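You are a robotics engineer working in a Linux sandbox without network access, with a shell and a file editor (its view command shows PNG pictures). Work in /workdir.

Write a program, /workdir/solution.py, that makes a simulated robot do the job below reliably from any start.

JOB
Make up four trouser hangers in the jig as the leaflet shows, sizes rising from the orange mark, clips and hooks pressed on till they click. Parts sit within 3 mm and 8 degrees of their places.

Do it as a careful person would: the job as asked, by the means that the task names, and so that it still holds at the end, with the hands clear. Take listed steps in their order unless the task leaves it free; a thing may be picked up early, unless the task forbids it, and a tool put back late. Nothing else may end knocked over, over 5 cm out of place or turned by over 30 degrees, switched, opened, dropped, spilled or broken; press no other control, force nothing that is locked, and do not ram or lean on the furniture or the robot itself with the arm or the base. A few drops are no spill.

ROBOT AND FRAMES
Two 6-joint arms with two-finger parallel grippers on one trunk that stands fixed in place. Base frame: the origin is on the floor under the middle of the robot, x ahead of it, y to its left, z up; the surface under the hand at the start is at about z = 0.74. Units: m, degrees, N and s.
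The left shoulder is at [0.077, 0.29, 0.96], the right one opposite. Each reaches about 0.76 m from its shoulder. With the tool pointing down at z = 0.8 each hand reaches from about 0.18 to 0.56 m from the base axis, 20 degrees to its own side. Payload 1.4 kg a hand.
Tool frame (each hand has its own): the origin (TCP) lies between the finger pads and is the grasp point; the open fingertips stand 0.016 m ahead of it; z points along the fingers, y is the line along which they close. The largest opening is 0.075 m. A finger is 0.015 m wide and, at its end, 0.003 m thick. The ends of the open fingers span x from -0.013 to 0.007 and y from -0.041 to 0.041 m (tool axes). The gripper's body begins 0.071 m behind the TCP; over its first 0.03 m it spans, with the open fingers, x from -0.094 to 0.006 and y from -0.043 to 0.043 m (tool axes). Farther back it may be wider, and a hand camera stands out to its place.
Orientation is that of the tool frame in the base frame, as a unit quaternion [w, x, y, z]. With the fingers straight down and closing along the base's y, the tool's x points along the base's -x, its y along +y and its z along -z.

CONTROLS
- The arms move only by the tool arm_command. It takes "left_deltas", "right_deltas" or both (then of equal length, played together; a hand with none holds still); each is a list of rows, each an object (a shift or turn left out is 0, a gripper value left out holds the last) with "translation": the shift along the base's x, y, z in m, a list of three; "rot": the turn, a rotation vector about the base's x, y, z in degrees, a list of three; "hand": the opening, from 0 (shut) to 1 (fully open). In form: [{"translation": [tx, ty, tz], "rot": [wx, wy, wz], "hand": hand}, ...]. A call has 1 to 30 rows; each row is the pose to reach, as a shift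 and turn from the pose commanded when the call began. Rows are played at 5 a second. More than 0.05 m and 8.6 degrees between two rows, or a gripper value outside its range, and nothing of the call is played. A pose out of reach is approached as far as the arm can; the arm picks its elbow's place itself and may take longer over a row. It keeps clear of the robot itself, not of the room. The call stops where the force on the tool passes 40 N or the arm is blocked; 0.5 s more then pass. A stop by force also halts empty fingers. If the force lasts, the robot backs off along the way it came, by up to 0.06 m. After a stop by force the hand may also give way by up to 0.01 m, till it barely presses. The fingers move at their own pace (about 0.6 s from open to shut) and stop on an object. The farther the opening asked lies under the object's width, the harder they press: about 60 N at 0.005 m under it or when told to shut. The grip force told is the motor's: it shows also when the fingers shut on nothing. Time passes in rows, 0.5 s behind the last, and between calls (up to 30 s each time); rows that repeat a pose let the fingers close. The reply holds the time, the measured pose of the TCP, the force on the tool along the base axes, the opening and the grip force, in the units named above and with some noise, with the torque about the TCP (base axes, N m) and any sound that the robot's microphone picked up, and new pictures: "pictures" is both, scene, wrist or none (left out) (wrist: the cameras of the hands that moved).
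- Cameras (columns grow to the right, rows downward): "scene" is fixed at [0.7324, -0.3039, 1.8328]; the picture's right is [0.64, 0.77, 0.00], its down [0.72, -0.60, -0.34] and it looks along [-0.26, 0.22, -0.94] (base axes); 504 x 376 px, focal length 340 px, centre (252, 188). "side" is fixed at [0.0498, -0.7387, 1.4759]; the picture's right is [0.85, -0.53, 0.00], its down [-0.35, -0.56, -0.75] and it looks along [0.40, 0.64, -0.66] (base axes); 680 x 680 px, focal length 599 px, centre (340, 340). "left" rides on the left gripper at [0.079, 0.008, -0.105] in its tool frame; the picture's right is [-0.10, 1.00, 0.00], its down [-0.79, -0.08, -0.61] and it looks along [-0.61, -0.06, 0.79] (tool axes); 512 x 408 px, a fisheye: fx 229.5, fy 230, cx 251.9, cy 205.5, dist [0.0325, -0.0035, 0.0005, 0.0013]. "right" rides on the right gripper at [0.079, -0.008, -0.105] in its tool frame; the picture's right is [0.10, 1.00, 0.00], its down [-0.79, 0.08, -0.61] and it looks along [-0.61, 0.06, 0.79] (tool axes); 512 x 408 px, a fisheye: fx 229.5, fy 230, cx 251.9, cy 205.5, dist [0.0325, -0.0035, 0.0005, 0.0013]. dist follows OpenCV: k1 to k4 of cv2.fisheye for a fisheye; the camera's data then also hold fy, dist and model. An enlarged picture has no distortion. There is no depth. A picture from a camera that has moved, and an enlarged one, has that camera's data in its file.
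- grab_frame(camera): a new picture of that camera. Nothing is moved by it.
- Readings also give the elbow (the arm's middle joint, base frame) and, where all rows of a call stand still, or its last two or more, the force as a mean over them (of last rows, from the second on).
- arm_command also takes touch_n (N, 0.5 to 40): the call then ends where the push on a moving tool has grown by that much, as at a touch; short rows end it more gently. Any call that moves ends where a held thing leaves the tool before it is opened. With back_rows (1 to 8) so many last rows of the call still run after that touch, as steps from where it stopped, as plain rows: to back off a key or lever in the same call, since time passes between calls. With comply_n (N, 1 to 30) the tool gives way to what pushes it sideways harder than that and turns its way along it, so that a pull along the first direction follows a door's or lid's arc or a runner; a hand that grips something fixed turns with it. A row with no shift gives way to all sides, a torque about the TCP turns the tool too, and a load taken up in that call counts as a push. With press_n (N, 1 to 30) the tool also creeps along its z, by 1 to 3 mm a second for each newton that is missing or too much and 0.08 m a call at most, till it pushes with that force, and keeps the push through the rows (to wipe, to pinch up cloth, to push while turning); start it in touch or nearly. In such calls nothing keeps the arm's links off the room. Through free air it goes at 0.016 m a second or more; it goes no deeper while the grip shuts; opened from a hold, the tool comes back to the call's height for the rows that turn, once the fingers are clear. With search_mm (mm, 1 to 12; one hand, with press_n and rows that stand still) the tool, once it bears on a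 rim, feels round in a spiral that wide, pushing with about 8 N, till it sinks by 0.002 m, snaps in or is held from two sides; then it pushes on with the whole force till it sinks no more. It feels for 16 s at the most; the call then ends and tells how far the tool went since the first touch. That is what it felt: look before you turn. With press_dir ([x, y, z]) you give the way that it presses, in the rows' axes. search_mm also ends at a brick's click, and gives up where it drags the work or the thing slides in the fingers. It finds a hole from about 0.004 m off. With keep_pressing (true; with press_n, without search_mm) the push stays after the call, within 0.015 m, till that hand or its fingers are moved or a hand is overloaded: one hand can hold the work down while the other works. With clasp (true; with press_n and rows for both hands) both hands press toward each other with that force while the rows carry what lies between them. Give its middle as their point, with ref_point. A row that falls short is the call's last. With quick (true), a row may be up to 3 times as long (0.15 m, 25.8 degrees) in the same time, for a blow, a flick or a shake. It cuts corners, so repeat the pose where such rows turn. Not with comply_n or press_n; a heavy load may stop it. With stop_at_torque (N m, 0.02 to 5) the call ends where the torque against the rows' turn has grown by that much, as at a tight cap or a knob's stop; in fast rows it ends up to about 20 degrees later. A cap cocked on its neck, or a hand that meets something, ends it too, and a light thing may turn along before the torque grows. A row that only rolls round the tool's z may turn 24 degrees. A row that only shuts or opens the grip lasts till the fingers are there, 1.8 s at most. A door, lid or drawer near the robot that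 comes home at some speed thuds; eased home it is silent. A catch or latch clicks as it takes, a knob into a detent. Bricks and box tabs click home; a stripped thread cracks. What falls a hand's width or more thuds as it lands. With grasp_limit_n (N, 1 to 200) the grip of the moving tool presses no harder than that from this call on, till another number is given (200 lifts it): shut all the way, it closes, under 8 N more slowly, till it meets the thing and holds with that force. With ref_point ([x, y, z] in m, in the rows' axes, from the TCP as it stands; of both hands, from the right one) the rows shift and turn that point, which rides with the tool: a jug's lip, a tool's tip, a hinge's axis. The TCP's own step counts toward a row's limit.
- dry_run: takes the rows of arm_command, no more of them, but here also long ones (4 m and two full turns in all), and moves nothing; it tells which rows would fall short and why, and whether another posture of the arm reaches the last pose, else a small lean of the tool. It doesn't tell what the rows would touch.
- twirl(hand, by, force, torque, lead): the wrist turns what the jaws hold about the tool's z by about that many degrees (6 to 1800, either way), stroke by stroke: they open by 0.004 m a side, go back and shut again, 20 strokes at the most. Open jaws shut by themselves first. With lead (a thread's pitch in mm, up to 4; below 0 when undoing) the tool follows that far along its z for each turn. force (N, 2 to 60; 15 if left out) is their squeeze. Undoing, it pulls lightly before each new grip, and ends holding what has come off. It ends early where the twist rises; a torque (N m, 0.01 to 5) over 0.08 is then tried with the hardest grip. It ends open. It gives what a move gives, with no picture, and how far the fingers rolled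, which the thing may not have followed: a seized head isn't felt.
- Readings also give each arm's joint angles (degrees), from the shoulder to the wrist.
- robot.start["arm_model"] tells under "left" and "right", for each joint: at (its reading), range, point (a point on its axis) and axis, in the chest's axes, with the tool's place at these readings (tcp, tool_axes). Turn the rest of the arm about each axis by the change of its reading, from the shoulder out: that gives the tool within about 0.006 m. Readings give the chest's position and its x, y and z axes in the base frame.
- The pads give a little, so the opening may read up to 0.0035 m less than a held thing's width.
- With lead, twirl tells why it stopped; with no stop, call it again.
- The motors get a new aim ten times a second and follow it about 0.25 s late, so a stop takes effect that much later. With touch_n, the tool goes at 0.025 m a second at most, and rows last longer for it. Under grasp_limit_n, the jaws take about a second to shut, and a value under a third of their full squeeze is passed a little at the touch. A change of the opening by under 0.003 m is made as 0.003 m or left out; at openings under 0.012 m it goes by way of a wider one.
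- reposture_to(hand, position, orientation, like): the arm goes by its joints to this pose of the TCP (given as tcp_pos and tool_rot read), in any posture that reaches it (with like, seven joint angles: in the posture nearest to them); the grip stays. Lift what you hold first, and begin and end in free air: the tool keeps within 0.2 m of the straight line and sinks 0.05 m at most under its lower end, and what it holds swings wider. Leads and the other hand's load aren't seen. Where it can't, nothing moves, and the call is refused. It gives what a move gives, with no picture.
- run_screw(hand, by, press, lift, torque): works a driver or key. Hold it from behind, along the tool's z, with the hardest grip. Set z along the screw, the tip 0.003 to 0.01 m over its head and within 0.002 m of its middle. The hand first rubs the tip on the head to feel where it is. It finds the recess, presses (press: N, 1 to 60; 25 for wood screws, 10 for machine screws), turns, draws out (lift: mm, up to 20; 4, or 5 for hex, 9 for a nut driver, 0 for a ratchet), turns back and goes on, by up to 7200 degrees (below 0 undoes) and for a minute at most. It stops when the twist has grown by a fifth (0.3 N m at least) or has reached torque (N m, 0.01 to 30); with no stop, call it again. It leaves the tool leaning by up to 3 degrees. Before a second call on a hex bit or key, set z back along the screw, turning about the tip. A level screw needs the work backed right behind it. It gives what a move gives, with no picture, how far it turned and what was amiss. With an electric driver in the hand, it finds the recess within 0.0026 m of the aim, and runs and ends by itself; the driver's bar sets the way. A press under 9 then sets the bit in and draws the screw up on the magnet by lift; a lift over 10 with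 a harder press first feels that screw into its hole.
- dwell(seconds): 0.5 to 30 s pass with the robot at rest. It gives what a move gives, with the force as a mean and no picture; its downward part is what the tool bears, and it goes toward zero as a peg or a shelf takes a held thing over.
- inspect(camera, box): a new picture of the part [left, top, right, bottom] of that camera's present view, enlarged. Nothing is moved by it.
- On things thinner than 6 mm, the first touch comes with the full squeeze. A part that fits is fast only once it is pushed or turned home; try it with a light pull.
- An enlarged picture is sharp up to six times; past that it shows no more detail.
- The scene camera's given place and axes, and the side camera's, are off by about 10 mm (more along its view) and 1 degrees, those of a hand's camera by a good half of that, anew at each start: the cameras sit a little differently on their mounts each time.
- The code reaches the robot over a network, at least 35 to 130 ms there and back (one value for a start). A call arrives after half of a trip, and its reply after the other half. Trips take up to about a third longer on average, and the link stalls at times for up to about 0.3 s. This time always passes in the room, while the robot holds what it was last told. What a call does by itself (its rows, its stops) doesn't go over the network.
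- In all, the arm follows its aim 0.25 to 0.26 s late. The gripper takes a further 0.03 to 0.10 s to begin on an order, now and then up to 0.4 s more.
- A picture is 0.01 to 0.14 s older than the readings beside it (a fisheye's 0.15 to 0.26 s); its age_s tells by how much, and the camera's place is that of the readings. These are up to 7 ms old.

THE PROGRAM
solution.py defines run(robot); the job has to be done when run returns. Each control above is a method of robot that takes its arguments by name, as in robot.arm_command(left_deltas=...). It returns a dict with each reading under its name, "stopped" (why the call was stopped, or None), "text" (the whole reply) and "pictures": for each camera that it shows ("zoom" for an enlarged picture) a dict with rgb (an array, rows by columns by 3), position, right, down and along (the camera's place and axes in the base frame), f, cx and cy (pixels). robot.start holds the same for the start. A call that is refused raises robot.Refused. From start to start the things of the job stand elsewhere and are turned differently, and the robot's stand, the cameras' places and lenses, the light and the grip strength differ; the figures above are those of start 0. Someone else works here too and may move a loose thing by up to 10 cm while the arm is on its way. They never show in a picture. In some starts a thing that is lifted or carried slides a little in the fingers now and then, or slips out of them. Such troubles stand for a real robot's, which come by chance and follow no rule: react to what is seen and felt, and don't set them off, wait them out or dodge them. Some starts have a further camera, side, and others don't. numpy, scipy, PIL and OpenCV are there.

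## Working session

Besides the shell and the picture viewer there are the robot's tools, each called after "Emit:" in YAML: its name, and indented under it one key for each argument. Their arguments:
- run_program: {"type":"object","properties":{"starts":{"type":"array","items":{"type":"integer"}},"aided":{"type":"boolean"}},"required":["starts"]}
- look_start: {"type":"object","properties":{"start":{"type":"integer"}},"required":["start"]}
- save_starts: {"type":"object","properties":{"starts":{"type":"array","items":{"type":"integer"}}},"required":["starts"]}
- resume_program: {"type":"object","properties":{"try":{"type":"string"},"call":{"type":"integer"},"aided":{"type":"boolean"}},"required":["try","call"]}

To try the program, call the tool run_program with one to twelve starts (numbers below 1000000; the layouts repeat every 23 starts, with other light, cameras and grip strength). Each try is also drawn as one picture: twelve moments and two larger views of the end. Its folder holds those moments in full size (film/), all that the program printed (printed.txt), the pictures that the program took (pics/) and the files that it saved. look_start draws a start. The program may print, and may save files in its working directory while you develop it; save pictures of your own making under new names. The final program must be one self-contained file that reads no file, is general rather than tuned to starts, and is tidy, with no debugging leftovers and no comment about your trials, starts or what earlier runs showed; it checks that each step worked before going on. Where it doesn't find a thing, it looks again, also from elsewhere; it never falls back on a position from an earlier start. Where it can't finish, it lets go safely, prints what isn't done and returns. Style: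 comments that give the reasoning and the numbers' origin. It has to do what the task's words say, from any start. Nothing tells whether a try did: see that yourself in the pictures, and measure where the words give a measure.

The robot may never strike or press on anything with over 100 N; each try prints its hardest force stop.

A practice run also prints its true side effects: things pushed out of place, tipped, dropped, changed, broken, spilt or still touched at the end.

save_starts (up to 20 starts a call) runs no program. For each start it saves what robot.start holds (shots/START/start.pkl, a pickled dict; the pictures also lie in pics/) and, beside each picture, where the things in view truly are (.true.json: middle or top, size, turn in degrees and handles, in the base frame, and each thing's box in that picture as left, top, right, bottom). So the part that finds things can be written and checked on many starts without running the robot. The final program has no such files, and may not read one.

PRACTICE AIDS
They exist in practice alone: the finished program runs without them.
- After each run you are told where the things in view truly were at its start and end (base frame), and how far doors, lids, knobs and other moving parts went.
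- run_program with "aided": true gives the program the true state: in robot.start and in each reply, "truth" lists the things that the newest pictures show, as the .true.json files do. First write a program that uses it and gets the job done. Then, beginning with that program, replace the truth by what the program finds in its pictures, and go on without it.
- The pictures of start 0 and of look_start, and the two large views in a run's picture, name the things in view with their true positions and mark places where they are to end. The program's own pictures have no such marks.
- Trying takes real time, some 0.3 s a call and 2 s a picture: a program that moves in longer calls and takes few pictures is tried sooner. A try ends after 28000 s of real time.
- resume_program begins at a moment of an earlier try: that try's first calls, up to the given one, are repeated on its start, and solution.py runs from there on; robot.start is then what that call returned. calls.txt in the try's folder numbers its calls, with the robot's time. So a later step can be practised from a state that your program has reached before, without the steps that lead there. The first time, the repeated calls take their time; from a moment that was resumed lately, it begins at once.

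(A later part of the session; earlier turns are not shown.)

```bash
cd /workdir && cat src/plan.py src/route.py
```

```text
# ---------------------------------------------------------------- room for the hands
def hand_skin():
    """Points on a shut hand, the side each moves to as it opens, and the room each needs."""
    groups = []
    for s, finger in zip((-1, 1), FINGERS):
        tip = np.vstack([finger.pieces[0], np.array(box((-3.5, 5.5), (0, s * 2.5), (16,))) / 1000])
        groups += [(skin([piece], mm / 1000), s) for piece, mm in zip([tip, *finger.pieces[1:]], (3, 6, 10, 11))]
    body = [box((-94, 6), (-43, 43), (-90, -71)), box((-94, -70), (-22, 22), (-110, -90)),
            lathe([(29, -90), (29, -195)], 12, (-44, 0)), box((-16, 76), (-8, 8), (-129, -120)),
            [(x, y, z) for y in (-19, 19) for x, z in ((70, -123), (84, -138), (101, -125), (88, -109))]]
    groups.append((skin([np.array(p) / 1000 for p in body], 0.011), 0))
    points = np.vstack([p for p, _ in groups])
    sides = np.concatenate([np.full(len(p), s) for p, s in groups])
    # The fingertips are placed to a millimetre; the hand's tilt adds to that farther back.
    return points, sides[:, None] * [0, 0.5, 0], 0.0006 + 0.045 * np.linalg.norm(points - [0.002, 0, 0.016], axis=1)


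HAND, HAND_SIDES, HAND_ROOM = hand_skin()
TIPS = HAND[:, 2] > 0.012
HAND_CORNERS = np.array([(*p, 1000) for p in box((-94, 6), (-43, 43), (-80, -190)) + [(101, 0, -125)]]) / 1000
JIG_SKIN = np.vstack([skin([p], 0.0025) for p in JIG.pieces if p[:, 2].max() > 0.005]
                     + [skin([np.array(p) / 1000], 0.0025) for s in (-1, 1) for p in (
                         box((s * 169 - 20, s * 170 - 20), (-430, 430), (-10, 0)), box((-190, 150), (s * 429, s * 430), (-10, 0)))])


def hand_points(T, opening):
    return apply(T, HAND + opening * HAND_SIDES)


def link_centres(side, q):
    """Centres of 50 mm balls that cover the arm from the shoulder to the wrist motors."""
    points, axes, _ = chain(side, q)
    forearm = points[2] + rz(q[0]) @ ry(q[1] + q[2]) @ [-0.06, 0, 0.04]
    return np.vstack([np.linspace(points[1], points[2], 6)[1:], np.linspace(forearm, points[3], 6),
                      points[4], points[4] - 0.045 * axes[4]])


def from_plate(points):
    """Distances from the plate that the arms stand on."""
    x, y, z = points.T
    return np.linalg.norm(np.maximum([x - 0.15, np.abs(y) - 0.48, np.abs(z - 0.83) - 0.04], 0), axis=0)


def in_sight(eye, target):
    """Whether a camera sees a place, and 2 cm round it, past the robot's plate."""
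    return PLATE.first_hit(eye, target[None] - 0.02 * X)[0] > 1


def from_body(points):
    """The least distance of some points from the robot's plate, the arms' feet and the mast."""
    x, y, z = points.T
    feet = np.hypot(np.hypot(x - 0.06, np.abs(y) - 0.3), np.maximum(z - 0.96, 0)) - 0.058
    return min(from_plate(points).min(), feet.min(), np.hypot(np.maximum(x, 0), y).min() - 0.062)


def berth(side, q, opening=0.035):
    """How much nearer the robot would let an arm come to its body: as dry_run tells, it keeps 16 mm."""
    joints, _, T = chain(side, q)
    hand, balls = hand_points(T, opening), link_centres(side, q)
    return min(from_body(hand), from_body(balls[-2:]) - 0.024, from_plate(balls[6:-2]).min() - 0.045,
               cdist(np.linspace(joints[1], joints[2], 6), hand[::3]).min() - 0.046) - 0.016


def may_push(arm, T, force):
    """Whether the robot accepts the aim that pushes down with this force; it lies well beyond the tool's pose T."""
    q = arm.posture(T)
    aim = q + force * arm.give(q)
    return berth(arm.side, q) > 0.012 and berth(arm.side, aim) > 0.004 and leeway(aim) > -2


class Space:
    """Everything that a hand must keep off: the ground, the furniture, the fixture and some parts."""

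    def __init__(self, jig, parts, but=None):
        # What lies on the table is in front of the leaflet's foot.
        self.jig, self.foot = jig, max(0.2, apply(inv(jig), but.centre())[0] + 0.045 if but else 0)
        parts = [part for part in parts if part is not but]
        self.tree = cKDTree(np.vstack([apply(jig, JIG_SKIN)] + [apply(p.T, p.kind.skin) for p in parts]), balanced_tree=False)

    def gaps(self, points, most=0.025):
        local = apply(inv(self.jig), points)
        z = points[:, 2]
        # The leaflet leans back behind the board, and odds and ends lie to its left.
        leaflet = (z - TABLE_TOP - 2.2 * (local[:, 0] - np.where(np.abs(local[:, 1] + 0.04) < 0.29, self.foot, 0.26))) / 2.4
        clutter = np.maximum(0.53 - local[:, 1], z - TABLE_TOP - 0.06)
        return np.minimum.reduce([self.tree.query(points, distance_upper_bound=most)[0],
                                  z - ground(self.jig, points), leaflet, clutter, from_plate(points) - 0.002])

    def room(self, T, opening):
        return (self.gaps(hand_points(T, opening), 0.016) - HAND_ROOM).min()


def arms_apart(a, qa, b, qb):
    """The room between one arm's links and the other's links and hand, and the other way round."""
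    balls = [link_centres(arm.side, q) for arm, q in ((a, qa), (b, qb))]
    hands = [hand_points(fk(arm.side, q), 0.05)[::6] for arm, q in ((a, qa), (b, qb))]
    return min(cdist(*balls).min() - 0.1, cdist(balls[0], hands[1]).min() - 0.055, cdist(balls[1], hands[0]).min() - 0.055)


# ---------------------------------------------------------------- grasps
class Hold:
    """A place to grip a part (mm): between two faces along `axis`, or, if round, anywhere across it.

    At need it may be taken as far off as `span`. With `fitting` it serves to put the part in its place.
    """

    def __init__(self, centre, span, axis, width, cost, fitting=False, round_=False, squares_up=False):
        self.centre, self.span = np.array(centre) / 1000, np.array(span) / 1000
        self.axis, self.width = unit(axis), width / 1000
        self.cost, self.fitting, self.round, self.squares_up = cost, fitting, round_, squares_up


BARS.holds = [Hold((0, 0, 32), (0, 0, 4), Z, 12, 0, fitting=True, round_=True)] + \
    [Hold((0, y, 12), (0, 6, 3), X, 7, 0.5, fitting=True) for y in (-26, 26)] + \
    [Hold((0, y, 9), (0, 9, 0), Z, 18, 0.5) for y in (-45, -28, 28, 45)]
CLIPS.holds = [Hold((0, 0, 45), (6, 0, 5), Y, 22, 0, fitting=True, squares_up=True)] + \
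    [Hold((0, 0, z), span, axis, width, 0.2, squares_up=True)
     for z in (10, 24) for span, axis, width in (((6, 0, 7), Y, 22), ((0, 7, 7), X, 17))] + \
    [Hold((0, 0, 28), (5, 6, 0), Z, 56, 2.5, squares_up=True)]
for each in MARKERS:
    each.holds = [Hold((0, 0, 9), (0, 0, 4), Z, 22, 0, fitting=True, round_=True),
                  Hold((0, 0, 8), (7, 7, 0), Z, 16, 1, squares_up=True)]
# A hook is held by the very top of its collar, or the fingertips would stand on the marker before it clicks.
HOOKS.holds = [Hold((0, 0, 26.7), (0, 0, 0.5), Z, 15, 0, fitting=True, round_=True)] + \
    [Hold((0, 0, LOOP_Z), (0, 0, 0), rx(a * DEG) @ Y, 44, 0.5) for a in (-10, 5, 20, 35, 50)] + \
    [Hold((0, *at), (0, 0, 0), X, 4, 1.2) for at in WIRE[3:-1:3]]
# A curved wire that is pinched in its own plane may roll over between the pads, so it costs more.
HOOKS.holds += [Hold((0, *(a + b) / 2), (0, 0, 0), (0, *(b - a)), 4, 2.5, round_=True) for a, b in zip(WIRE[::2], WIRE[1::2])]


class Grasp:
    """The tool at T, opened so far, about to take a hold; `grip` is the tool's pose in the part's frame then."""

    def __init__(self, arm, hold, T, grip, opening, cost):
        self.arm, self.hold, self.T, self.grip, self.opening, self.cost = arm, hold, T, grip, opening, cost


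def closings(hold, T, may_turn=False):
    """Directions to close along, each with the turn that the fingers give the part, and a cost."""
    axis = T[:3, :3] @ hold.axis
    level = unit(np.cross(axis, UP)) if abs(axis[2]) < 0.97 else unit(np.cross(axis, X))
    if hold.round:
        return [(rot(axis * a * DEG) @ level, np.eye(3), 0) for a in range(0, 360, 15)]
    turns = [(np.zeros(3), 0)]
    if hold.squares_up and may_turn:
        turns += [(s * 16 * DEG * about, 1) for s in (-1, 1) for about in (level, np.cross(axis, level))]
    return [(s * rot(turn) @ axis, rot(turn), cost) for turn, cost in turns for s in (-1, 1)]


# Where a hold is pinched, in the tool's frame: 7 mm from the fingers' ends.
PINCH = np.array([0.0005, 0, 0.0085])


def bite(point):
    """How far inside the outline of a finger pad a point of the tool's frame lies."""
    x, z = point[0], point[2]
    return min(0.007 - x, 0.0155 - z, (0.0212 - x - z) / 1.41, (x + 0.0055 + 0.83 * (0.0145 - z)) / 1.3)


def strain(ease):
    """A cost for postures near a limit."""
    return 1.5 * np.maximum(0, 1 - ease / 14) ** 2


def awkwardness(arm, tools, least=3, fitting=False):
    """The cost of working with the tool at these poses: least with level fingers and a slight lean.

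    At a lean of 53 degrees the hand camera is level with the fingertips and no longer sees into the jig.
    """
    ease = arm.ease(tools, shifted(tools, (0.046 if fitting else 0.04) * UP))
    lean = np.arctan2(-tools[..., 2, 0], -tools[..., 2, 2]) / DEG
    ahead = (tools[..., 0, :] @ HAND_CORNERS.T).min(-1)
    cost = 5 * tools[..., 2, 1] ** 2 + ((lean - 15) / 50) ** 2 + strain(ease) + ramp(ahead, 0.19, 0.15)
    if fitting:
        cost = np.where(lean < 58, cost + (np.maximum(lean - 28, 0) / 14) ** 2, np.inf)
    return np.where((ease > least) & (np.abs(tools[..., 2, 1]) < 0.55) & (np.abs(lean - 20) < 65 - 3 * least), cost, np.inf)


def own_room(kind, grip, opening):
    """The room between the hand and the part that it is round."""
    return (kind.tree.query(hand_points(grip, opening), distance_upper_bound=0.012)[0] - np.minimum(HAND_ROOM, 0.003)).min()


def checked(arm, kind, T, space, hold, centre, tool, squared, cost):
    """The grasp near `tool` for which there is room, lifted clear of the ground if need be; else None."""
    lift = max((ground(space.jig, tips) + 0.0013 - tips[:, 2]).max()
               for tips in (hand_points(tool, hold.width + extra)[TIPS] for extra in (0, 0.009)))
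    for more in (0, 0.002, 0.004):
        at = shifted(tool, (max(lift, 0) + more) * UP)
        depth = bite(apply(inv(at), centre))
        if depth < 0.001:
            break
        if own_room(kind, inv(squared) @ at, hold.width + 0.005) < 0:
            continue
        room = space.room(at, hold.width + 0.009)
        if room < -0.004:
            break
        if room > 0 and space.room(at, hold.width) > 0:
            # The aim that holds the soft arm in a pose can lie a centimetre nearer to the body than the pose itself.
            spare = min(berth(arm.side, arm.posture(shifted(at, up * UP)), hold.width + 0.018) for up in (0, 0.03))
            if not spare > 0:
                break
            beside = (space.tree.query(hand_points(at, hold.width + 0.009), distance_upper_bound=0.016)[0] - HAND_ROOM).min()
            cost += 5 * ramp(spare, 0.014, 0) + 2 * ramp(beside, 0.004, 0)
            for extra, dearer in ((0.018, 0), (0.013, 0.3), (0.009, 0.8)):
                opening = hold.width + extra
                if own_room(kind, inv(T) @ at, opening) > 0 and (extra < 0.01 or space.room(at, opening + 0.003) > 0):
                    return Grasp(arm, hold, at, inv(squared) @ at, opening, cost + dearer + 0.5 * max(0, 4.5 - depth * 1000))
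    return None


LEANS = np.array([pose(ry(-a * DEG)) for a in range(-30, 72, 5)])


def grasps(arm, kind, T, space, fitting=False, onward=None, each=2, dice=None):
    """Ways for an arm to hold a part that is at T, roughly the best first, `each` to a closing direction.

    `onward` tells what grips (the tool's poses in the part's frame) would cost afterwards.
    With `dice` the holds are varied at random, to find a way at the end of the reach or in a tight corner.
    """
    def vary(by):
        return np.asarray(by) * (dice.uniform(-1, 1, 3) if dice else 0.0)

    options, seated = [], fitting and not onward
    for hold in kind.holds:
        for y, turn, cost in closings(hold, T, not seated) if hold.fitting or not fitting else ():
            askew = rot(vary([8 * DEG] * 3))
            y, centre = askew @ y, apply(T, hold.centre + vary(hold.span))
            if abs(y[2]) < 0.55:
                down = unit(y[2] * y - UP)
                tools = (pose(np.c_[np.cross(y, down), y, down] @ rot(vary([0, 2.5 * DEG, 0])), centre) @ LEANS
                         @ pose(None, -np.abs(vary([0.003, 0, 0.004])) - PINCH))
                squared, taken = T if hold.round else turned(T, askew @ turn, centre), []
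                costs = hold.cost + cost + awkwardness(arm, tools, 1 if dice else 3, seated) + (3 if dice else 0)
                if onward and np.isfinite(costs).any():
                    costs += onward(inv(squared) @ tools)
                options += [(costs[k], k, taken, (hold, centre, tools[k], squared)) for k in np.nonzero(np.isfinite(costs))[0]]
    for cost, k, taken, option in sorted(options, key=lambda o: o[0]):
        if onward or (len(taken) < each and all(abs(k - other) > 2 for other in taken)):
            grasp = checked(arm, kind, T, space, *option, cost)
            if grasp:
                taken.append(k)
                yield grasp


def last_resorts(arms, kind, T, space):
    dice = np.random.default_rng(0)
    for _ in range(150):
        for arm in arms:
            yield from grasps(arm, kind, T, space, dice=dice)


def best(found, count):
    return sorted(itertools.islice(found, count), key=lambda f: f.cost)


for each in KINDS:
    each.tree = cKDTree(each.skin)
    each.twins = np.array([pose(rz(a * DEG)) for a in range(0, 360, 360 if each is HOOKS else 10 if each in MARKERS else 180)])


def setting(kind, held, places, space, slack=0.0):
    """The best way to lower a held part into one of these poses without changing the grip; else None.

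    With `slack` less room will do, and at need the part may go in as far askew as its seat allows.
    """
    arm, width = held.arm, held.hold.width
    tries = [(places, 0, 25)]
    if slack:
        shares = np.unique(np.array(box(*[np.linspace(-1, 1, 5)] * 3)) * (kind.entry.askew > 0), axis=0)
        tries.append((np.array([nudged(T, np.r_[0, 0, 0, share * kind.entry.askew]) for share in shares for T in places]),
                      np.repeat((shares ** 2).sum(1), len(places)), 200))
    for poses, dearer, most in tries:
        tools = poses @ held.grip
        costs = awkwardness(arm, tools, 1.8 if slack else 3, True) + dearer
        for k in np.argsort(costs)[:most]:
            if (np.isfinite(costs[k]) and space.room(tools[k], width + 0.009) > -slack
                    and may_push(arm, tools[k], kind.entry.push)
                    and all(space.room(shifted(tools[k], up * UP), width) > -slack for up in (0.008, 0.016, 0.025))):
                return Grasp(arm, held.hold, tools[k], held.grip, width + 0.009, costs[k])
    return None


def passes(kind, held, wanted, slack=0.0):
    """Of the wanted grasps, those that a second hand can take while the first one holds the part."""
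    width = held.hold.width
    tree = cKDTree(np.vstack([hand_points(backed(held.grip, back), width + extra)
                              for back, extra in ((0, 0), (0, 0.01), (0.02, 0.01))]), balanced_tree=False)
    need = 0.003 + 2.5 * HAND_ROOM - slack
    for grasp in wanted:
        opening = grasp.hold.width + 0.014
        for grip in kind.twins @ grasp.grip:
            if all((tree.query(hand_points(backed(grip, back), gap)[::step], distance_upper_bound=0.03)[0] > need[::step]).all()
                   and (not back or own_room(kind, backed(grip, back), gap) > 0)
                   for back, gap, step in ((0, opening, 12), (0, grasp.hold.width, 1), (0, opening, 1),
                                           (0.012, opening, 2), (0.025, opening, 2))):
                yield Grasp(grasp.arm, grasp.hold, None, grip, opening, grasp.cost)


TURNS = np.array([pose(R) for R in Rotation.random(1500, random_state=0).as_matrix()])


def station(kind, giver, taker, space, start, dice=None):
    """Where to hand over a part that comes from `start`, and at what cost. With `dice` the choice is varied.

    In case it should fall, the part stays low, away from the table's edge and on its own side of the jig.
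    """
    def roomy_at(place):
        hands = [(g.arm, backed(place @ g.grip, back)) for back in (0, 0.045) for g in (giver, taker)]
        points = np.vstack([apply(place, kind.coarse)] + [hand_points(T, 0.05)[::8] for _, T in hands])
        if space.gaps(points).min() < 0.022:
            return False
        postures = [(arm, arm.posture(T)) for arm, T in hands]
        return (all(arms_apart(*postures[0], *other) > 0.01 for other in postures[1::2])
                and all(berth(arm.side, q, 0.06) > 0.015 for arm, q in postures))

    spots = np.array(box((-0.11, -0.06, 0), (-0.22, 0, 0.22), (0.07, 0.11, 0.18)))
    x, y, z = spots.T
    risks = 10 * (z - 0.07) + 9 * np.maximum(-0.04 - x, 0) + 1.2 * (y * apply(inv(space.jig), start)[1] < 0) + 2 * (y == 0)
    risks += 3 * dice.random(len(spots)) if dice else 0
    found, least = None, np.inf
    for risk, spot in sorted(zip(risks, apply(space.jig, spots)), key=lambda o: o[0]):
        if risk + 0.2 > least:
            break
        places, costs = shifted(TURNS @ pose(None, -kind.centre), spot), np.full(len(TURNS), risk)
        for grasp in (giver, taker):
            tools = places @ grasp.grip
            ease = grasp.arm.ease(tools, backed(tools, 0.045))
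            keep = (ease > 5) & ((tools[:, 2] @ HAND_CORNERS.T).min(1) > BOARD_TOP + 0.01)
            places, costs = places[keep], (costs + strain(ease / 1.5))[keep]
        for k in np.argsort(costs)[:6]:
            if costs[k] < least and roomy_at(places[k]):
                found, least = places[k], costs[k]
    return found, least

# ---------------------------------------------------------------- from where a part lies to where it belongs
class Step:
    """What to do next with a held part, and the cost of all that remains."""

    def __init__(self, cost=np.inf, what=None, grasp=None, place=None):
        self.cost, self.what, self.grasp, self.place = cost, what, grasp, place

    def __lt__(self, other):
        return self.cost < other.cost


def grips_in_air(arm, kind):
    """Grasps from all sides, for a hand that only holds a part while the other takes it anew."""
    for hold in kind.holds:
        for y, _, _ in closings(hold, np.eye(4))[::6 if hold.round else 1]:
            for lean in range(0, 360, 30) if hold.cost < 2 else ():
                z = rot(y * lean * DEG) @ unit(np.cross(y, X if abs(y[0]) < 0.9 else Y))
                grip = pose(np.c_[np.cross(y, z), y, z], hold.centre) @ pose(None, -PINCH)
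                if own_room(kind, grip, hold.width + 0.005) > 0:
                    yield Grasp(arm, hold, None, grip, None, hold.cost)


def free_spots(space, arms, radius):
    """The 40 spots beside the jig that come nearest to having so much room, within these arms' reach, and their costs."""
    spots = apply(space.jig, [(x, y, 0) for x in np.arange(-0.16, 0.13, 0.02) for y in np.arange(-0.36, 0.39, 0.02)
                              if x < -0.145 or abs(y) > 0.16])
    spots = spots[spots[:, 0] > 0.27]
    reach = sum(np.maximum(np.linalg.norm((spots - BASE[arm.side])[:, :2], axis=1) - 0.46, 0) for arm in arms)
    costs = 8 * reach + 100 * np.maximum(radius - space.tree.query(spots + 0.03 * UP)[0], 0)
    keep = np.argsort(costs)[:40]
    return spots[keep], costs[keep]


class Route:
    """Plans the grasps that take a part to `goal`: directly, from hand to hand, or by laying it down."""

    def __init__(self, arms, part, goal, space, failed, dice):
        kind, self.start = part.kind, part.centre()
        self.arms, self.kind, self.space, self.places = arms, kind, space, goal @ kind.twins
        self.failed, self.dice = failed, dice
        self.finals = {arm: best((g for g in grasps(arm, kind, goal, space, fitting=True, each=4)
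                                  if may_push(arm, g.T, kind.entry.push + 5)), 30) for arm in arms}

    def surcharge(self, grasp):
        """A grasp costs more for each one like it that has failed."""
        return 2 * sum(f.arm is grasp.arm and f.hold is grasp.hold and np.linalg.norm(f.grip - grasp.grip) < 0.6 for f in self.failed)

    def ranked(self, found):
        return sorted((Grasp(g.arm, g.hold, g.T, g.grip, g.opening, g.cost + self.surcharge(g)) for g in found), key=lambda g: g.cost)

    def directly(self, held, slack=0.0):
        end = held.hold.fitting and setting(self.kind, held, self.places, self.space, slack)
        return Step(end.cost, 'fit', end) if end else Step()

    def by_hand(self, held, again=False, slack=0.0, limit=np.inf):
        other, = (arm for arm in self.arms if arm is not held.arm)
        if self.kind in MARKERS or not self.finals[held.arm if again else other]:
            return Step()
        wanted = self.ranked(self.finals[other])
        if again:
            wanted = sorted(grips_in_air(other, self.kind), key=lambda g: g.cost + 3 * self.dice.random())
        steps = [Step()]
        for taker in itertools.islice(passes(self.kind, held, wanted, slack), 40 if again else 10):
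            if 2.5 * (1 + again) + taker.cost > min(limit, min(steps).cost) or len(steps) > 3:
                break
            rest = self.by_hand(taker).cost if again else 0
            if rest < np.inf:
                place, cost = station(self.kind, held, taker, self.space, self.start, self.dice if len(self.failed) > 1 else None)
                steps += [Step(2 + taker.cost + cost + rest, 'pass', taker, place)] * (place is not None)
        return min(steps)

    def resting_places(self):
        """Poses in which the part could be let go on a free spot of the board, and their costs."""
        spots, spot_costs = free_spots(self.space, self.arms, 0.06)
        places, costs = [], []
        for R, cost in self.kind.releases:
            for yaw in range(0, 360, 20):
                T = pose(rz(yaw * DEG) @ R) @ pose(None, -self.kind.centre)
                lift = 0.0005 - apply(T, self.kind.shape.corners)[:, 2].min()
                places += [shifted(T, spot + lift * UP) for spot in spots]
                costs += list(spot_costs + cost)
        return np.array(places), np.array(costs)

    def layings(self, held):
        """Ways to lay a held part down on a free spot, the easiest first."""
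        places, costs = self.resting_places()
        costs = costs + awkwardness(held.arm, places @ held.grip) + self.dice.random(len(costs))
        arm, opening, space = held.arm, held.hold.width + 0.012, self.space
        order = [k for k in np.argsort(costs)[:600] if np.isfinite(costs[k])]
        # Where the hand itself would touch the board first, the part has to fall the last few millimetres.
        for fall, k in itertools.product((0.001, 0.004, 0.009, 0.016), order):
            tool, points = shifted(places[k] @ held.grip, fall * UP), apply(places[k], self.kind.coarse)
            if (hand_points(tool, opening)[:, 2] - HAND_ROOM > BOARD_TOP).all() and space.tree.query(points)[0].min() > 0.007 \
                    and np.allclose(ground(space.jig, points), BOARD_TOP) and space.room(tool, opening) > 0 \
                    and berth(arm.side, arm.posture(tool), opening) > 0.012:
                yield Step(8 + costs[k] + 200 * fall, 'lay', Grasp(arm, held.hold, tool, held.grip, opening, 0), places[k])

    def by_table(self, held):
        """Lay the part down so that, if possible, the next grasp leads to the goal."""
        steps = [Step()]
        for step in itertools.islice(self.layings(held), 8):
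            onward = self.first_grasp(come_to_rest(self.kind, step.place, self.space.jig), may_lay=False).cost
            steps.append(Step(step.cost + min(onward, 20), 'lay', step.grasp, step.place))
            if onward < 1.5 * len(steps):
                break
        return min(steps)

    def next_step(self, held):
        """The part is in the hand, a little off what was planned: allow for that."""
        step = self.directly(held, 0.0015)
        step.cost += self.surcharge(held)
        for again, worth in ((False, 5), (True, 9)):
            if step.cost > worth:
                step = min(step, self.by_hand(held, again, 0.002, step.cost))
        return step if step.cost < 14 else min(step, self.by_table(held))

    def first_grasp(self, T, may_lay=True, must_lay=False):
        """How to take up the part from the pose T."""
        kind, space, steps = self.kind, self.space, [Step()]
        for arm in self.arms if not must_lay else ():
            found = grasps(arm, kind, T, space, fitting=True, onward=lambda grips: awkwardness(arm, self.places[:, None] @ grips, fitting=True).min(0))
            for grasp in self.ranked(best(found, 40)):
                if grasp.cost < min(steps).cost:
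                    steps.append(Step(grasp.cost + self.directly(grasp).cost, 'fit', grasp))
        if min(steps).cost < 3.5:
            return min(steps)
        picks = self.ranked(g for arm in self.arms for g in best(grasps(arm, kind, T, space, each=4 if kind in MARKERS else 2), 25))
        picks = picks or self.ranked(best(last_resorts(self.arms, kind, T, space), 10))
        for again in (False, True) if not must_lay else ():
            for grasp in picks[:8] if again else picks:
                left = min(steps).cost - grasp.cost
                if left > (7 if again else 3):
                    steps.append(Step(grasp.cost + self.by_hand(grasp, again, limit=left).cost, 'pass', grasp))
        if may_lay and min(steps).cost == np.inf:
            steps += [Step(grasp.cost + next(self.layings(grasp), Step()).cost, 'lay', grasp) for grasp in picks[:12]]
        return min(steps)


def come_to_rest(kind, T, jig):
    """Where a part will be after it is let go at T, just above the board."""
    part = Part(kind, T)
    if kind in MARKERS and T[2, 2] > 0.7:
        part.T = turned(T, rot(unit(np.cross(T[:3, 2], UP)) * math.acos(min(T[2, 2], 1))), part.centre())
    part.let_rest(jig)
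    return part.T


for each in BARS, CLIPS, HOOKS:
    each.releases = [(rot(np.cross(R[:, 2], UP) * tilt * DEG) @ R, cost + abs(tilt) / 10) for tilt in (0, -15, 15)
                     for R, cost in [(ON_FACE, 0), (ON_BACK, 0)] + [(ON_SIDE, 1), (ON_SIDE.T, 1)] * (each is CLIPS)]
# A marker that is let go within 54 degrees of upright (11 mm radius, middle 8 mm up) rocks on to its end.
for each in MARKERS:
    each.releases = [(ry(tilt * DEG) @ rz(spin * DEG), cost) for tilt, cost in ((0, 0), (15, 0.3), (30, 0.8), (90, 4))
                     for spin in range(0, 360 if tilt else 1, 30)]
```

```bash
cd /workdir && cat src/job.py src/main.py
```

```text
# ---------------------------------------------------------------- handling the parts
class Lost(Trouble):
    """A part is not where it was thought to be."""

    def __init__(self, part, how):
        super().__init__(f'a {part.kind.name} {how}')
        self.part = part


def refit(view, part):
    """Fit a part within its doubt or, if that is clearly better, within three times as much. Tells whether it is seen."""
    near, far = (Part(part.kind, part.T, part.cov * wider).match(view) for wider in (1, 9))
    winner = far if far.score > max(near.score + 0.05, 0.42) else near
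    say('fit', part.kind.name, np.round([100 * near.score, 100 * far.score]), (winner.centre() - part.centre()) * 1000, pose_error(winner.T, part.T)[3:] / DEG, tag=1); shot(view, [winner], None)  #D
    part.score = winner.score
    if part.score > 0.3:
        part.adopt(winner, view)
    return part.score > 0.3


class Handler(Cell):
    def __init__(self, robot):
        super().__init__(robot)
        self.failed = []

    def way_out(self, arm, T, opening, length=0.045):
        """The shift by which an open hand at T gets clear with the most room; it also comes in that way."""
        space, back, options = self.space(), -T[:3, 2], [(1, 0.02 * UP)]
        level = unit(back * [1, 1, 0] + 0.3 * T[:3, 0] * [1, 1, 0])
        for cost, way in enumerate((unit(UP + back), UP, back, unit(back - T[:3, 0]), unit(level + 0.2 * UP), unit(0.2 * UP - level))):
            end = shifted(T, length * way)
            if arm.ease(end) > 0 and berth(arm.side, arm.posture(end)) > -0.002:
                room = min(space.room(shifted(T, share * length * way), opening) for share in (0.15, 0.3, 0.5, 0.75, 1))
                free = space.gaps(hand_points(end, opening)).min()
                options.append((0.0001 * cost - min(room, 0.002) - 0.1 * min(free, 0.015), length * way))
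        return min(options, key=lambda o: o[0])[1]

    def watch(self, arm, part):
        """Refit a part to a new picture of a hand camera, taking the camera's place as right."""
        view = arm.look(apply(part.T, part.shape.corners), 0.012)
        view.screens += self.screens(arm, part)
        return refit(view, part)

    def carried(self, arm):
        arm.load.T = arm.tool() @ inv(arm.held.grip)
        return arm.load

    def check_grip(self, arm, mm=2.0, degrees=4.0):
        """Is the part still in the fingers, and how does it sit?"""
        part = self.carried(arm)
        part.doubt((mm, 0.5, mm), degrees, arm.tool()[:3, :3], apply(arm.tool(), PINCH))
        if arm.get('finger_gap') < 0.0008:
            arm.load = None
            raise Lost(part, 'has left the fingers')
        if not self.watch(arm, part) or part.score < 0.38:
            self.find_in_fingers(arm, part)
        if part.score < 0.3:
            self.set_down_unseen(arm)
            raise Lost(part, 'could not be made out in the fingers')
        arm.held.grip = inv(part.T) @ arm.tool()

    def find_in_fingers(self, arm, part):
        """Try every way that a part can have swung about the pinch, rolled between the pads or slid down."""
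        pinch, axes = apply(arm.tool(), PINCH), arm.tool()[:3, :3]
        about = [axes[:, 1]] + [part.T[:3, :3] @ arm.held.hold.axis] * arm.held.hold.round
        poses = [turned(part.T, rot(axis * angle * DEG), pinch) for axis in about for angle in range(-120, 121, 12)]
        poses += [shifted(part.T, -down * (UP - axes[2, 1] * axes[:, 1])) for down in (0.005, 0.01, 0.015)]
        view = arm.look(np.vstack([apply(T, part.kind.coarse[::9]) for T in poses]), 0.005)
        view.screens += self.screens(arm, part)
        tries = [Part(part.kind, T) for T in poses]
        for each in tries:
            each.doubt((2.5, 0.7, 2.5), 7, axes, pinch)
            each.match(view)
        winner = max(tries, key=lambda p: p.score)
        say('NOTE swung', round(100 * winner.score), pose_error(winner.T, part.T) * U); shot(view, [winner], 'swung')  #D
        if winner.score > max(part.score + 0.06, 0.38):
            part.adopt(winner, view)

    def set_down_unseen(self, arm):
        """Let go of a part, however it hangs, low over the freest spot of the board."""
        space, options = self.space(), []
        for spot, cost in zip(*free_spots(space, [arm], 0.1)):
            tools = np.concatenate([pose(rz(yaw * DEG) @ DOWN, spot + 0.03 * UP) @ LEANS[6:14] for yaw in range(-90, 91, 30)])
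            costs = cost + awkwardness(arm, tools) + np.linalg.norm(tools - arm.tool(), axis=(1, 2))
            options += zip(costs, tools)
        T = next((T for _, T in sorted(options, key=lambda o: o[0]) if space.room(T, 0.04) > 0.004), None)
        if T is None:
            raise Trouble('there is no free spot to lay a part on')
        self.travel(arm, arm.joints_for(shifted(T, 0.08 * UP)))
        with contextlib.suppress(Trouble):
            arm.line(T, touch_n=8)
        self.let_go(arm, arm.get('finger_gap') + 0.02)

    def close_on(self, part, grasp, T):
        arm = grasp.arm
        if arm.reach(T):
            arm.settle(T, 0.0011, 2)
        if np.linalg.norm(pose_error(arm.tool(), T)[:3]) > 0.004:
            raise Trouble('the hand did not get to its grasp')
        # A hard squeeze would roll a curved wire over.
        gap = arm.close(13 if grasp.hold.width < 0.005 and grasp.hold.round else 50)
        say('closed', gap, grasp.hold.width, pose_error(arm.tool(), T) * U, arm.get('wrist_force'))  #D
        # The pads give by up to 3.5 mm.
        if not max(grasp.hold.width - 0.0045, 0.0008) < gap < grasp.hold.width + 0.003:
            raise Trouble('the fingers did not close on the part as planned')
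        arm.load, arm.held = part, grasp

    def pick(self, part, grasp):
        arm, planned = grasp.arm, part.T
        self.failed.append(grasp)
        self.travel(arm, arm.joints_for(shifted(grasp.T, self.way_out(arm, grasp.T, grasp.opening))), grasp.opening)
        part.doubt((1.5, 1.5, 0.8), 0.7 if part.kind is BARS else 1.5)
        # Behind the robot's plate, or white on white at a grazing angle, the view from above has to do.
        if in_sight(arm.camera()[:3, 3], part.centre()) and not self.watch(arm, part) and (part.score < 0.15 or part.troubles < 2):
            raise Trouble(f'a {part.kind.name} is hard to see') if self.examine(part) else Lost(part, 'is not where it was')
        if part.T[:3, 2] @ planned[:3, 2] < 0.95:
            self.failed.pop()
            raise Trouble(f'a {part.kind.name} lies otherwise than was thought')
        moved = part.T @ inv(planned)
        yaw = 0 if grasp.hold.round and abs(planned[2, :3] @ grasp.hold.axis) > 0.9 else math.atan2(moved[1, 0], moved[0, 0])
        self.close_on(part, grasp, pose(rz(yaw) @ grasp.T[:3, :3], apply(moved, grasp.T[:3, 3])))
        arm.line(shifted(arm.tool(), (0.035 if in_sight(arm.camera()[:3, 3], part.centre()) else 0.12) * UP))
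        self.check_grip(arm, 2, 1.5 if part.kind is BARS else 4)
        self.failed.pop()

    def hand_over(self, giver, step):
        grasp, taker, part = step.grasp, step.grasp.arm, giver.load
        self.failed.append(grasp)
        self.travel(giver, giver.joints_for(step.place @ giver.held.grip))
        self.travel(taker, taker.joints_for(self.carried(giver).T @ backed(grasp.grip, 0.035)), grasp.opening)
        part.doubt(2.5, 2)
        if not self.watch(taker, part) or part.score < 0.36:
            raise Trouble('the part is not seen in the other hand')
        self.close_on(part, grasp, part.T @ grasp.grip)
        giver.load = None
        giver.grip(giver.held.hold.width + 0.012)
        giver.line(backed(giver.tool(), 0.04))
        self.check_grip(taker)
        self.failed.pop()

    def let_go(self, arm, opening):
        self.carried(arm)
        arm.load = None
        arm.grip(opening)
        with contextlib.suppress(Trouble):
            arm.line(shifted(arm.tool(), self.way_out(arm, arm.tool(), opening)))

    def lay_down(self, arm, step):
        part = arm.load
        self.travel(arm, arm.joints_for(shifted(step.grasp.T, 0.035 * UP)))
        arm.line(step.grasp.T)
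        self.let_go(arm, step.grasp.opening)
        part.T = come_to_rest(part.kind, part.T, self.jig)

    def recover(self, trouble):
        """After a step has gone wrong: free the empty hands, see what the others hold, and find what is lost."""
        lost = [trouble.part] if isinstance(trouble, Lost) else []
        for arm in self.arms:
            if arm.load:
                try:
                    self.check_grip(arm)
                except Lost as loss:
                    lost.append(loss.part)
        for arm in self.arms:
            if not arm.load:
                self.back_off(arm)
        for part in lost:
            self.parts.remove(part)
            self.search(part.centre())

    def back_off(self, arm):
        """Take an empty hand out from among things."""
        other = self.other(arm)
        opening = arm.get('finger_gap') + 0.01 * (arm.get('grip_force') > 5)
        arm.grip(opening)
        if other.load and np.linalg.norm(arm.tool()[:3, 3] - other.tool()[:3, 3]) < 0.15:
            arm.line(backed(arm.tool(), 0.035 if arm.ease(backed(arm.tool(), 0.035)) > 0 else 0))
        elif self.space().gaps(hand_points(arm.tool(), opening)).min() < 0.008:
            arm.line(shifted(arm.tool(), self.way_out(arm, arm.tool(), opening)))


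# ---------------------------------------------------------------- the job
class Entry:
    """How a kind of part goes into its seat.

    At `mouth` mm above the seat it would strike a rim if it were off, and at `drop` mm the hand stops lowering it.
    `doubt` is how far off the aim may be and `catch` how much the fit forgives: across and along the bar (mm),
    and about the upright (degrees). It may go in turned by `askew` degrees about the jig's axes.
    The hand that brings it has to be able to `push` with so many newtons.
    """

    def __init__(self, mouth, drop, doubt, catch, askew, push=5, clicks=False):
        self.mouth, self.drop, self.askew, self.push = mouth / 1000, drop / 1000, np.array(askew) * DEG, push
        self.clicks = clicks
        self.doubt, self.catch = (np.array(v) * [0.001, 0.001, DEG] for v in (doubt, catch))


BARS.entry = Entry(12, 0, (1.2, 1.5, 1.2), (2, 2, 1), (1, 4, 0))
# The fingers would stand on the bar's bumps, so a clip slides the last 10 mm by itself.
CLIPS.entry = Entry(41, 10, (2.2, 0, 0), (1.8, 9, 9), (5, 2.5, 1.5), clicks=True)
HOOKS.entry = Entry(14, 1.5, (1.3, 1.3, 0), (0.9, 0.9, 90), (2.5, 2.5, 3.5), push=40, clicks=True)
for each in MARKERS:
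    each.entry = Entry(17, 2.5, (1.3, 1.3, 0), (1, 1, 90), (3, 3, 0))


class Seat:
    """A place in the jig (mm in its frame), and the part that has been fitted there."""

    def __init__(self, name, kind, jig, place, bar=None):
        self.name, self.kind, self.bar, self.part, self.steps = name, kind, bar, None, 0
        self.T = jig @ pose(None, np.array(place) / 1000)

    def offset(self, part):
        """How far a part's middle is from its place (m), and by what angle it is turned."""
        T = nearest(self.T @ self.kind.twins, part.T)
        turn = pose_error(part.T, T)[3:] * [1, 1, self.kind not in MARKERS]
        return np.linalg.norm(part.centre() - apply(T, self.kind.centre)), np.linalg.norm(turn)

    def holds(self, part):
        """The job allows 3 mm and 8 degrees; the pictures add up to 2 mm, and a clip yet to be pressed stands 1 mm high."""
        distance, angle = self.offset(part)
        return distance < 0.005 and angle < 7 * DEG


def seats_of(jig):
    """All seats in the leaflet's order. Within a step the far hanger comes first, as the hands lean toward the robot.

    The orange mark is at the jig's near edge; the sizes are yellow 2Y, green 4Y, blue 6Y and red 8Y.
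    """
    slots = {4: 90, 3: 30, 2: -30, 1: -90}
    bars = {n: Seat(f'bar {n}', BARS, jig, (x, 0, 40)) for n, x in slots.items()}
    return [*bars.values(),
            *(Seat(f'{side} clip {n}', CLIPS, jig, (x, y, 17.5), bars[n]) for side, y in (('left', 75), ('right', -75)) for n, x in slots.items()),
            *(Seat(MARKERS[n - 1].name, MARKERS[n - 1], jig, (x, 0, 61), bars[n]) for n, x in slots.items()),
            *(Seat(f'hook {n}', HOOKS, jig, (x, 0, 64), bars[n]) for n, x in slots.items())]


class Job(Handler):
    def __init__(self, robot):
        super().__init__(robot)
        self.seats = []

    def loose(self):
        return [p for p in self.parts if all(p is not seat.part for seat in self.seats)]

    def route(self, part, seat):
        return Route(self.arms, part, shifted(seat.T, part.kind.entry.drop * UP), self.space(part), self.failed, self.dice)

    def pick_cost(self, part, space):
        return min((g.cost for arm in self.arms for g in best(grasps(arm, part.kind, part.T, space), 4)), default=20)

    def choose(self, seat):
        """The loose part for a seat: one that lies in its way, else the easiest."""
        def cost(part):
            return self.pick_cost(part, self.space(part)) + 2 * part.troubles - 100 * (seat.offset(part)[0] < 0.03)

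        for _ in range(3):
            choice = [p for p in self.loose() if p.kind is seat.kind]
            if choice:
                return min(choice, key=cost)
            self.search()
        raise DeadEnd(f'no {seat.kind.name} is to be found')

    def take_up(self, part, seat, must_lay=False):
        """Look at a part and pick it up so that it can go on to its seat, unless it is there after all."""
        part.troubles += 1
        if not self.examine(part):
            raise Lost(part, 'is not where it was')
        if seat.holds(part) and not part.kind.entry.clicks:
            seat.part, part.T = part, seat.T
            return
        step = self.route(part, seat).first_grasp(part.T, must_lay=must_lay)
        if not step.what:
            raise Trouble(f'no hand can take a {part.kind.name} as it lies')
        say('route', step.what, round(step.cost, 1), desc(step.grasp))  #D
        self.pick(part, step.grasp)
        part.troubles -= 1

    def bring_out(self):
        """Move parts out from behind the jig that could not be reached over the hangers later."""
        for part in self.loose():
            own = [seat for seat in self.seats if seat.kind is part.kind]
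            later = Space(self.jig, [Part(seat.kind, seat.T) for seat in self.seats[:self.seats.index(own[-1])]], part)
            cost = self.pick_cost(part, later)
            behind = cost == 20 and abs(apply(inv(self.jig), part.centre())[1]) < 0.2
            if behind or (cost > 4 and self.pick_cost(part, Space(self.jig, [], part)) < cost - 1.5):
                say('=== bring out', part.kind.name, round(cost, 1))  #D
                for _ in range(3):
                    try:
                        if not self.holder():
                            self.take_up(part, own[0], must_lay=True)
                        self.put_aside(self.holder(), own[0])
                        break
                    except Trouble as trouble:
                        self.cope(trouble)
                        if part not in self.parts:
                            break

    def put_aside(self, arm, seat):
        part = arm.load
        step = self.route(part, seat).by_table(arm.held)
        if not step.what:
            self.set_down_unseen(arm)
            raise Lost(part, 'had to be let go anyhow')
        self.lay_down(arm, step)

    def holder(self):
        return next((arm for arm in self.arms if arm.load), None)

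    def cope(self, trouble):
        for _ in range(3):
            say('TROUBLE', trouble, tag=2)  #D
            try:
                return self.recover(trouble)
            except Trouble as more:
                trouble = more

    def fill_seats(self):
        """Take step after step, each from what is seen and felt then, until every seat has its part."""
        last = None
        while seat := next((s for s in self.seats if not s.part), None):
            if seat is not last:
                say('===', seat.name)  #D
                self.failed.clear()
            last = seat
            seat.steps += 1
            if seat.steps > 30:
                raise DeadEnd(f'the {seat.name} could not be fitted')
            try:
                self.advance(seat)
            except Trouble as trouble:
                self.cope(trouble)

    def advance(self, seat):
        dump(self, seat)  #D
        arm = self.holder()
        if not arm:
            self.take_up(self.choose(seat), seat)
        elif arm.load.kind is not seat.kind:
            self.put_aside(arm, next(s for s in self.seats if s.kind is arm.load.kind))
        else:
            step = self.route(arm.load, seat).next_step(arm.held)
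            say('step', step.what, round(step.cost, 1), step.what and desc(step.grasp))  #D
            if step.what == 'fit':
                self.fit(arm, seat, step.grasp)
            elif step.what == 'pass':
                self.hand_over(arm, step)
            elif step.what == 'lay':
                self.lay_down(arm, step)
            else:
                self.put_aside(arm, seat)

    def find_jig_again(self, arm):
        """The board lies loose on the table. Tells whether the jig is seen elsewhere, and moves the map with it."""
        view = arm.look(apply(self.jig, JIG_CORNERS), 0.03)
        view.screens += [self.carried(arm)]
        fixture = Thing(JIG, self.jig)
        for wider in (6, 1):
            fixture.cov = spread((2 * wider, 2 * wider, 1), (0.2, 0.2, 0.5 * wider))
            quality = Fit(fixture).observe(view, fixture, need=0.2, most=600)
        say('NOTE jig again', round(quality, 2), pose_error(fixture.T, self.jig) * U); shot(view, [fixture], 'again')  #D
        if quality > 0.4:
            move = levelled(fixture.T, BOARD_TOP) @ inv(self.jig)
            self.jig = move @ self.jig
            for each in self.parts + self.seats:
                each.T = move @ each.T
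        return quality > 0.4

    def aim(self, arm, seat, place):
        """The tool pose that puts the held part in its seat, turned as `place` is, from pictures taken just above."""
        part = self.carried(arm)
        view = self.sight_jig(arm, surprise=14) or self.sight_jig(arm, surprise=14)
        if not view and self.find_jig_again(arm):
            raise Trouble('the board has shifted')
        # What the calibration leaves over, in this posture, is made up for by moving the goal.
        here = arm.camera() @ inv(view.T) if view else np.eye(4)
        self.check_grip(arm, 1, 0.7 if part.kind is BARS else 1.5)
        mouth = apply(seat.T, part.kind.entry.mouth * UP)
        if seat.bar:
            # The marker hides the neck from a hook, but sits on it within 0.4 mm.
            under = next(s for s in self.seats if s.bar is seat.bar and s.kind in MARKERS) if part.kind is HOOKS else seat.bar
            target = Part(under.kind, here @ under.T)
            target.doubt((0.6, 0.9, 0.4), (0.1, 0.5, 0.15))
            reach = 0.035 if under.kind is BARS else 0.015
            view = arm.look(mouth + [[0, -reach, -0.015], [0, reach, -0.015], [0, 0, 0.005]], 0.012)
            view.screens += self.screens(arm, under.part)
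            if not refit(view, target):
                under.part = None
                raise Trouble(f'the {under.name} is not seen in its seat')
            here = nearest([target.T, target.flipped()], under.T) @ inv(under.T)
        T = pose(place[:3, :3], seat.T[:3, 3] + apply(here, mouth) - mouth) @ arm.held.grip
        if np.linalg.norm(pose_error(T, arm.tool())[3:]) > 3.5 * DEG:
            raise Trouble(f'a {part.kind.name} has turned in the fingers')
        return T

    def thread(self, arm, T):
        """Lower the held part toward the tool pose T. Where it stands on a rim, lift it and try the likeliest spot left."""
        entry, goal = arm.load.kind.entry, T @ inv(arm.held.grip)
        spots = np.vstack([np.zeros(3), self.dice.normal(size=(400, 3)) * 1.3])
        chances = np.exp(-0.5 * (spots ** 2) @ (entry.doubt > 0))
        spots *= entry.doubt

        def off():
            return pose_error(self.carried(arm).T, goal)

        for attempt in range(6):
            x, y, yaw = spots[np.argmax(chances)]
            aimed = nudged(goal, np.array([x, y, 0, 0, 0, yaw])) @ arm.held.grip
            above = shifted(aimed, (entry.mouth + 0.004) * UP)
            arm.line(above)
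            arm.settle(above, entry.catch[0] / 2, 5)
            arm.line(shifted(aimed, entry.mouth * UP))
            tried, free = off()[[0, 1, 5]], arm.get('wrist_force')[2]
            if math.hypot(tried[0] - x, tried[1] - y) > 0.0045:
                raise Trouble(f'a {arm.load.kind.name} is kept off its seat')
            # Two steps: in a stiff posture 8 mm would push so hard on a rim that the part turns in the fingers.
            for _ in range(2):
                if arm.get('wrist_force')[2] < free + 4 or off()[2] < entry.mouth - 0.0025:
                    arm.line(shifted(arm.tool(), -0.004 * UP))
            say('hop', np.array([x * 1000, y * 1000, yaw / DEG]), tried * [1000, 1000, 57], round(1000 * (off()[2] - entry.mouth), 1), arm.get('wrist_force'))  #D
            # On a rim the arm's give lets the reading sink by 2 mm, with some 5 N.
            if off()[2] > entry.mouth - 0.0045 and arm.load.kind in MARKERS and attempt % 2:
                arm.line(shifted(aimed, (entry.mouth - 0.001) * UP))
                arm.feel()
                say('felt', off() * U, arm.get('wrist_force'))  #D
            if off()[2] < entry.mouth - 0.0045:
                arm.reach(shifted(aimed, entry.drop * UP))
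                say('down', off() * U, arm.get('wrist_force'))  #D
                if off()[2] < entry.drop + 0.004:
                    return
            arm.line(shifted(above, 0.003 * UP))
            if arm.load.kind is HOOKS:
                self.check_grip(arm, 0.4, 2)
            chances *= 1 - 0.9 * np.exp(-0.5 * (((spots - tried) / entry.catch) ** 2).sum(1))
        raise Trouble(f'a {arm.load.kind.name} does not go in')

    def fit(self, arm, seat, grasp):
        part, entry, clicks = arm.load, seat.kind.entry, self.link.clicks
        self.failed.append(grasp)
        self.travel(arm, arm.joints_for(shifted(grasp.T, (entry.mouth - entry.drop + 0.012) * UP)))
        self.thread(arm, self.aim(arm, seat, grasp.T @ inv(grasp.grip)))
        for _ in range(2 * (part.kind is HOOKS)):
            if self.link.clicks == clicks:
                arm.press(apply(inv(arm.held.grip), (0, 0, 0.018)))
        self.let_go(arm, grasp.opening)
        part.T = nearest(seat.T @ part.kind.twins, part.T)
        for attempt in range(4 if part.kind is CLIPS else 1):
            if self.link.clicks == clicks:
                self.check_seat(arm, seat, part)
                if part.kind is CLIPS:
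                    arm = self.press_clip(arm, seat, attempt)
        if entry.clicks and self.link.clicks <= clicks:
            raise Trouble(f'the {seat.name} has not clicked')
        seat.part, part.T = part, seat.T

    def check_seat(self, arm, seat, part):
        part.doubt((1.2, 1.5, 1.5), (0.7, 1, 0.5) if part.kind is BARS else (2, 2, 4))
        if not (self.watch(arm, part) and seat.holds(part)) and not self.examine(part):
            raise Lost(part, 'is not in its seat')
        say('seated', np.array(seat.offset(part)) * [1000, 57])  #D
        if not seat.holds(part):
            raise Trouble(f'the {seat.name} is not well seated')

    def press_clip(self, last, seat, attempt):
        """Push a clip home with shut fingertips, which wedge between its two tabs. Tells which arm did it."""
        tip, others = np.array([0.001, 0, 0.016]), Space(self.jig, [s.part for s in self.seats if s.part])
        tools = np.concatenate([pose(rz(yaw * DEG) @ DOWN, apply(seat.T, (0, 0, 0.053))) @ LEANS for yaw in range(-60, 61, 15)])
        tools, options = tools @ pose(None, -tip), []
        for arm in self.arms:
            costs = (awkwardness(arm, tools, 0) + 0.5 * np.abs(tools[:, 0, 1]) + 0.3 * np.linalg.norm(tools - arm.tool(), axis=(1, 2))
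                     + 1.5 * (arm is not last) + attempt * self.dice.random(len(tools)))
            options += [(cost, arm, T) for cost, T in zip(costs, tools) if np.isfinite(cost)]
        for _, arm, T in sorted(options, key=lambda o: o[0]):
            if others.room(T, 0) > 0 and may_push(arm, T, 45):
                break
        else:
            raise Trouble('there is no room to press a clip')
        touching = next(up for up in np.arange(0.015, -0.02, -0.0005)
                        if CLIPS.tree.query(hand_points(inv(seat.T) @ shifted(T, up * UP), 0))[0].min() < 0.0012)
        self.travel(arm, arm.joints_for(shifted(T, (touching + 0.018) * UP)), 0)
        arm.settle(shifted(T, (touching + 0.006) * UP), 0.001)
        arm.line(shifted(T, (touching - 0.001) * UP))
        say('poke', round(touching * 1000, 1), desc(Grasp(arm, CLIPS.holds[0], T, 0, 0, 0)), arm.get('wrist_force'))  #D
        arm.press(tip)
        with contextlib.suppress(Trouble):
            arm.line(shifted(T, (touching + 0.025) * UP))
        return arm

    def hangers_in_place(self):
        """A last look at each bar. What has clicked is fast on it, and the hook keeps the marker on."""
        for seat in self.seats[:4]:
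            with contextlib.suppress(Trouble):
                if not (self.examine(seat.part) and seat.holds(seat.part)):
                    seat.part = None
        return all(seat.part for seat in self.seats)

    def make_up(self):
        self.get_ready()
        self.seats = seats_of(self.jig)
        self.bring_out()
        self.fill_seats()
        while not self.hangers_in_place():
            self.fill_seats()

    def leave(self):
        """Lay down what is still held and draw both hands back."""
        for arm in self.arms * 2:
            try:
                if arm.load:
                    self.put_aside(arm, next(s for s in self.seats if s.kind is arm.load.kind))
                self.stand_by(arm)
            except Trouble as trouble:
                print(f'While drawing the {arm.side} hand back: {trouble}.')


def run(robot):
    job = Job(robot)
    try:
        job.make_up()
        print('Four hangers are made up.')
    except (Trouble, DeadEnd) as trouble:
        missing = ', '.join(seat.name for seat in job.seats if not seat.part) or 'all of the job'
        print(f'Stopped, as {trouble}. Not done: {missing}.')
    job.leave()
    final_look(job)  #D
```

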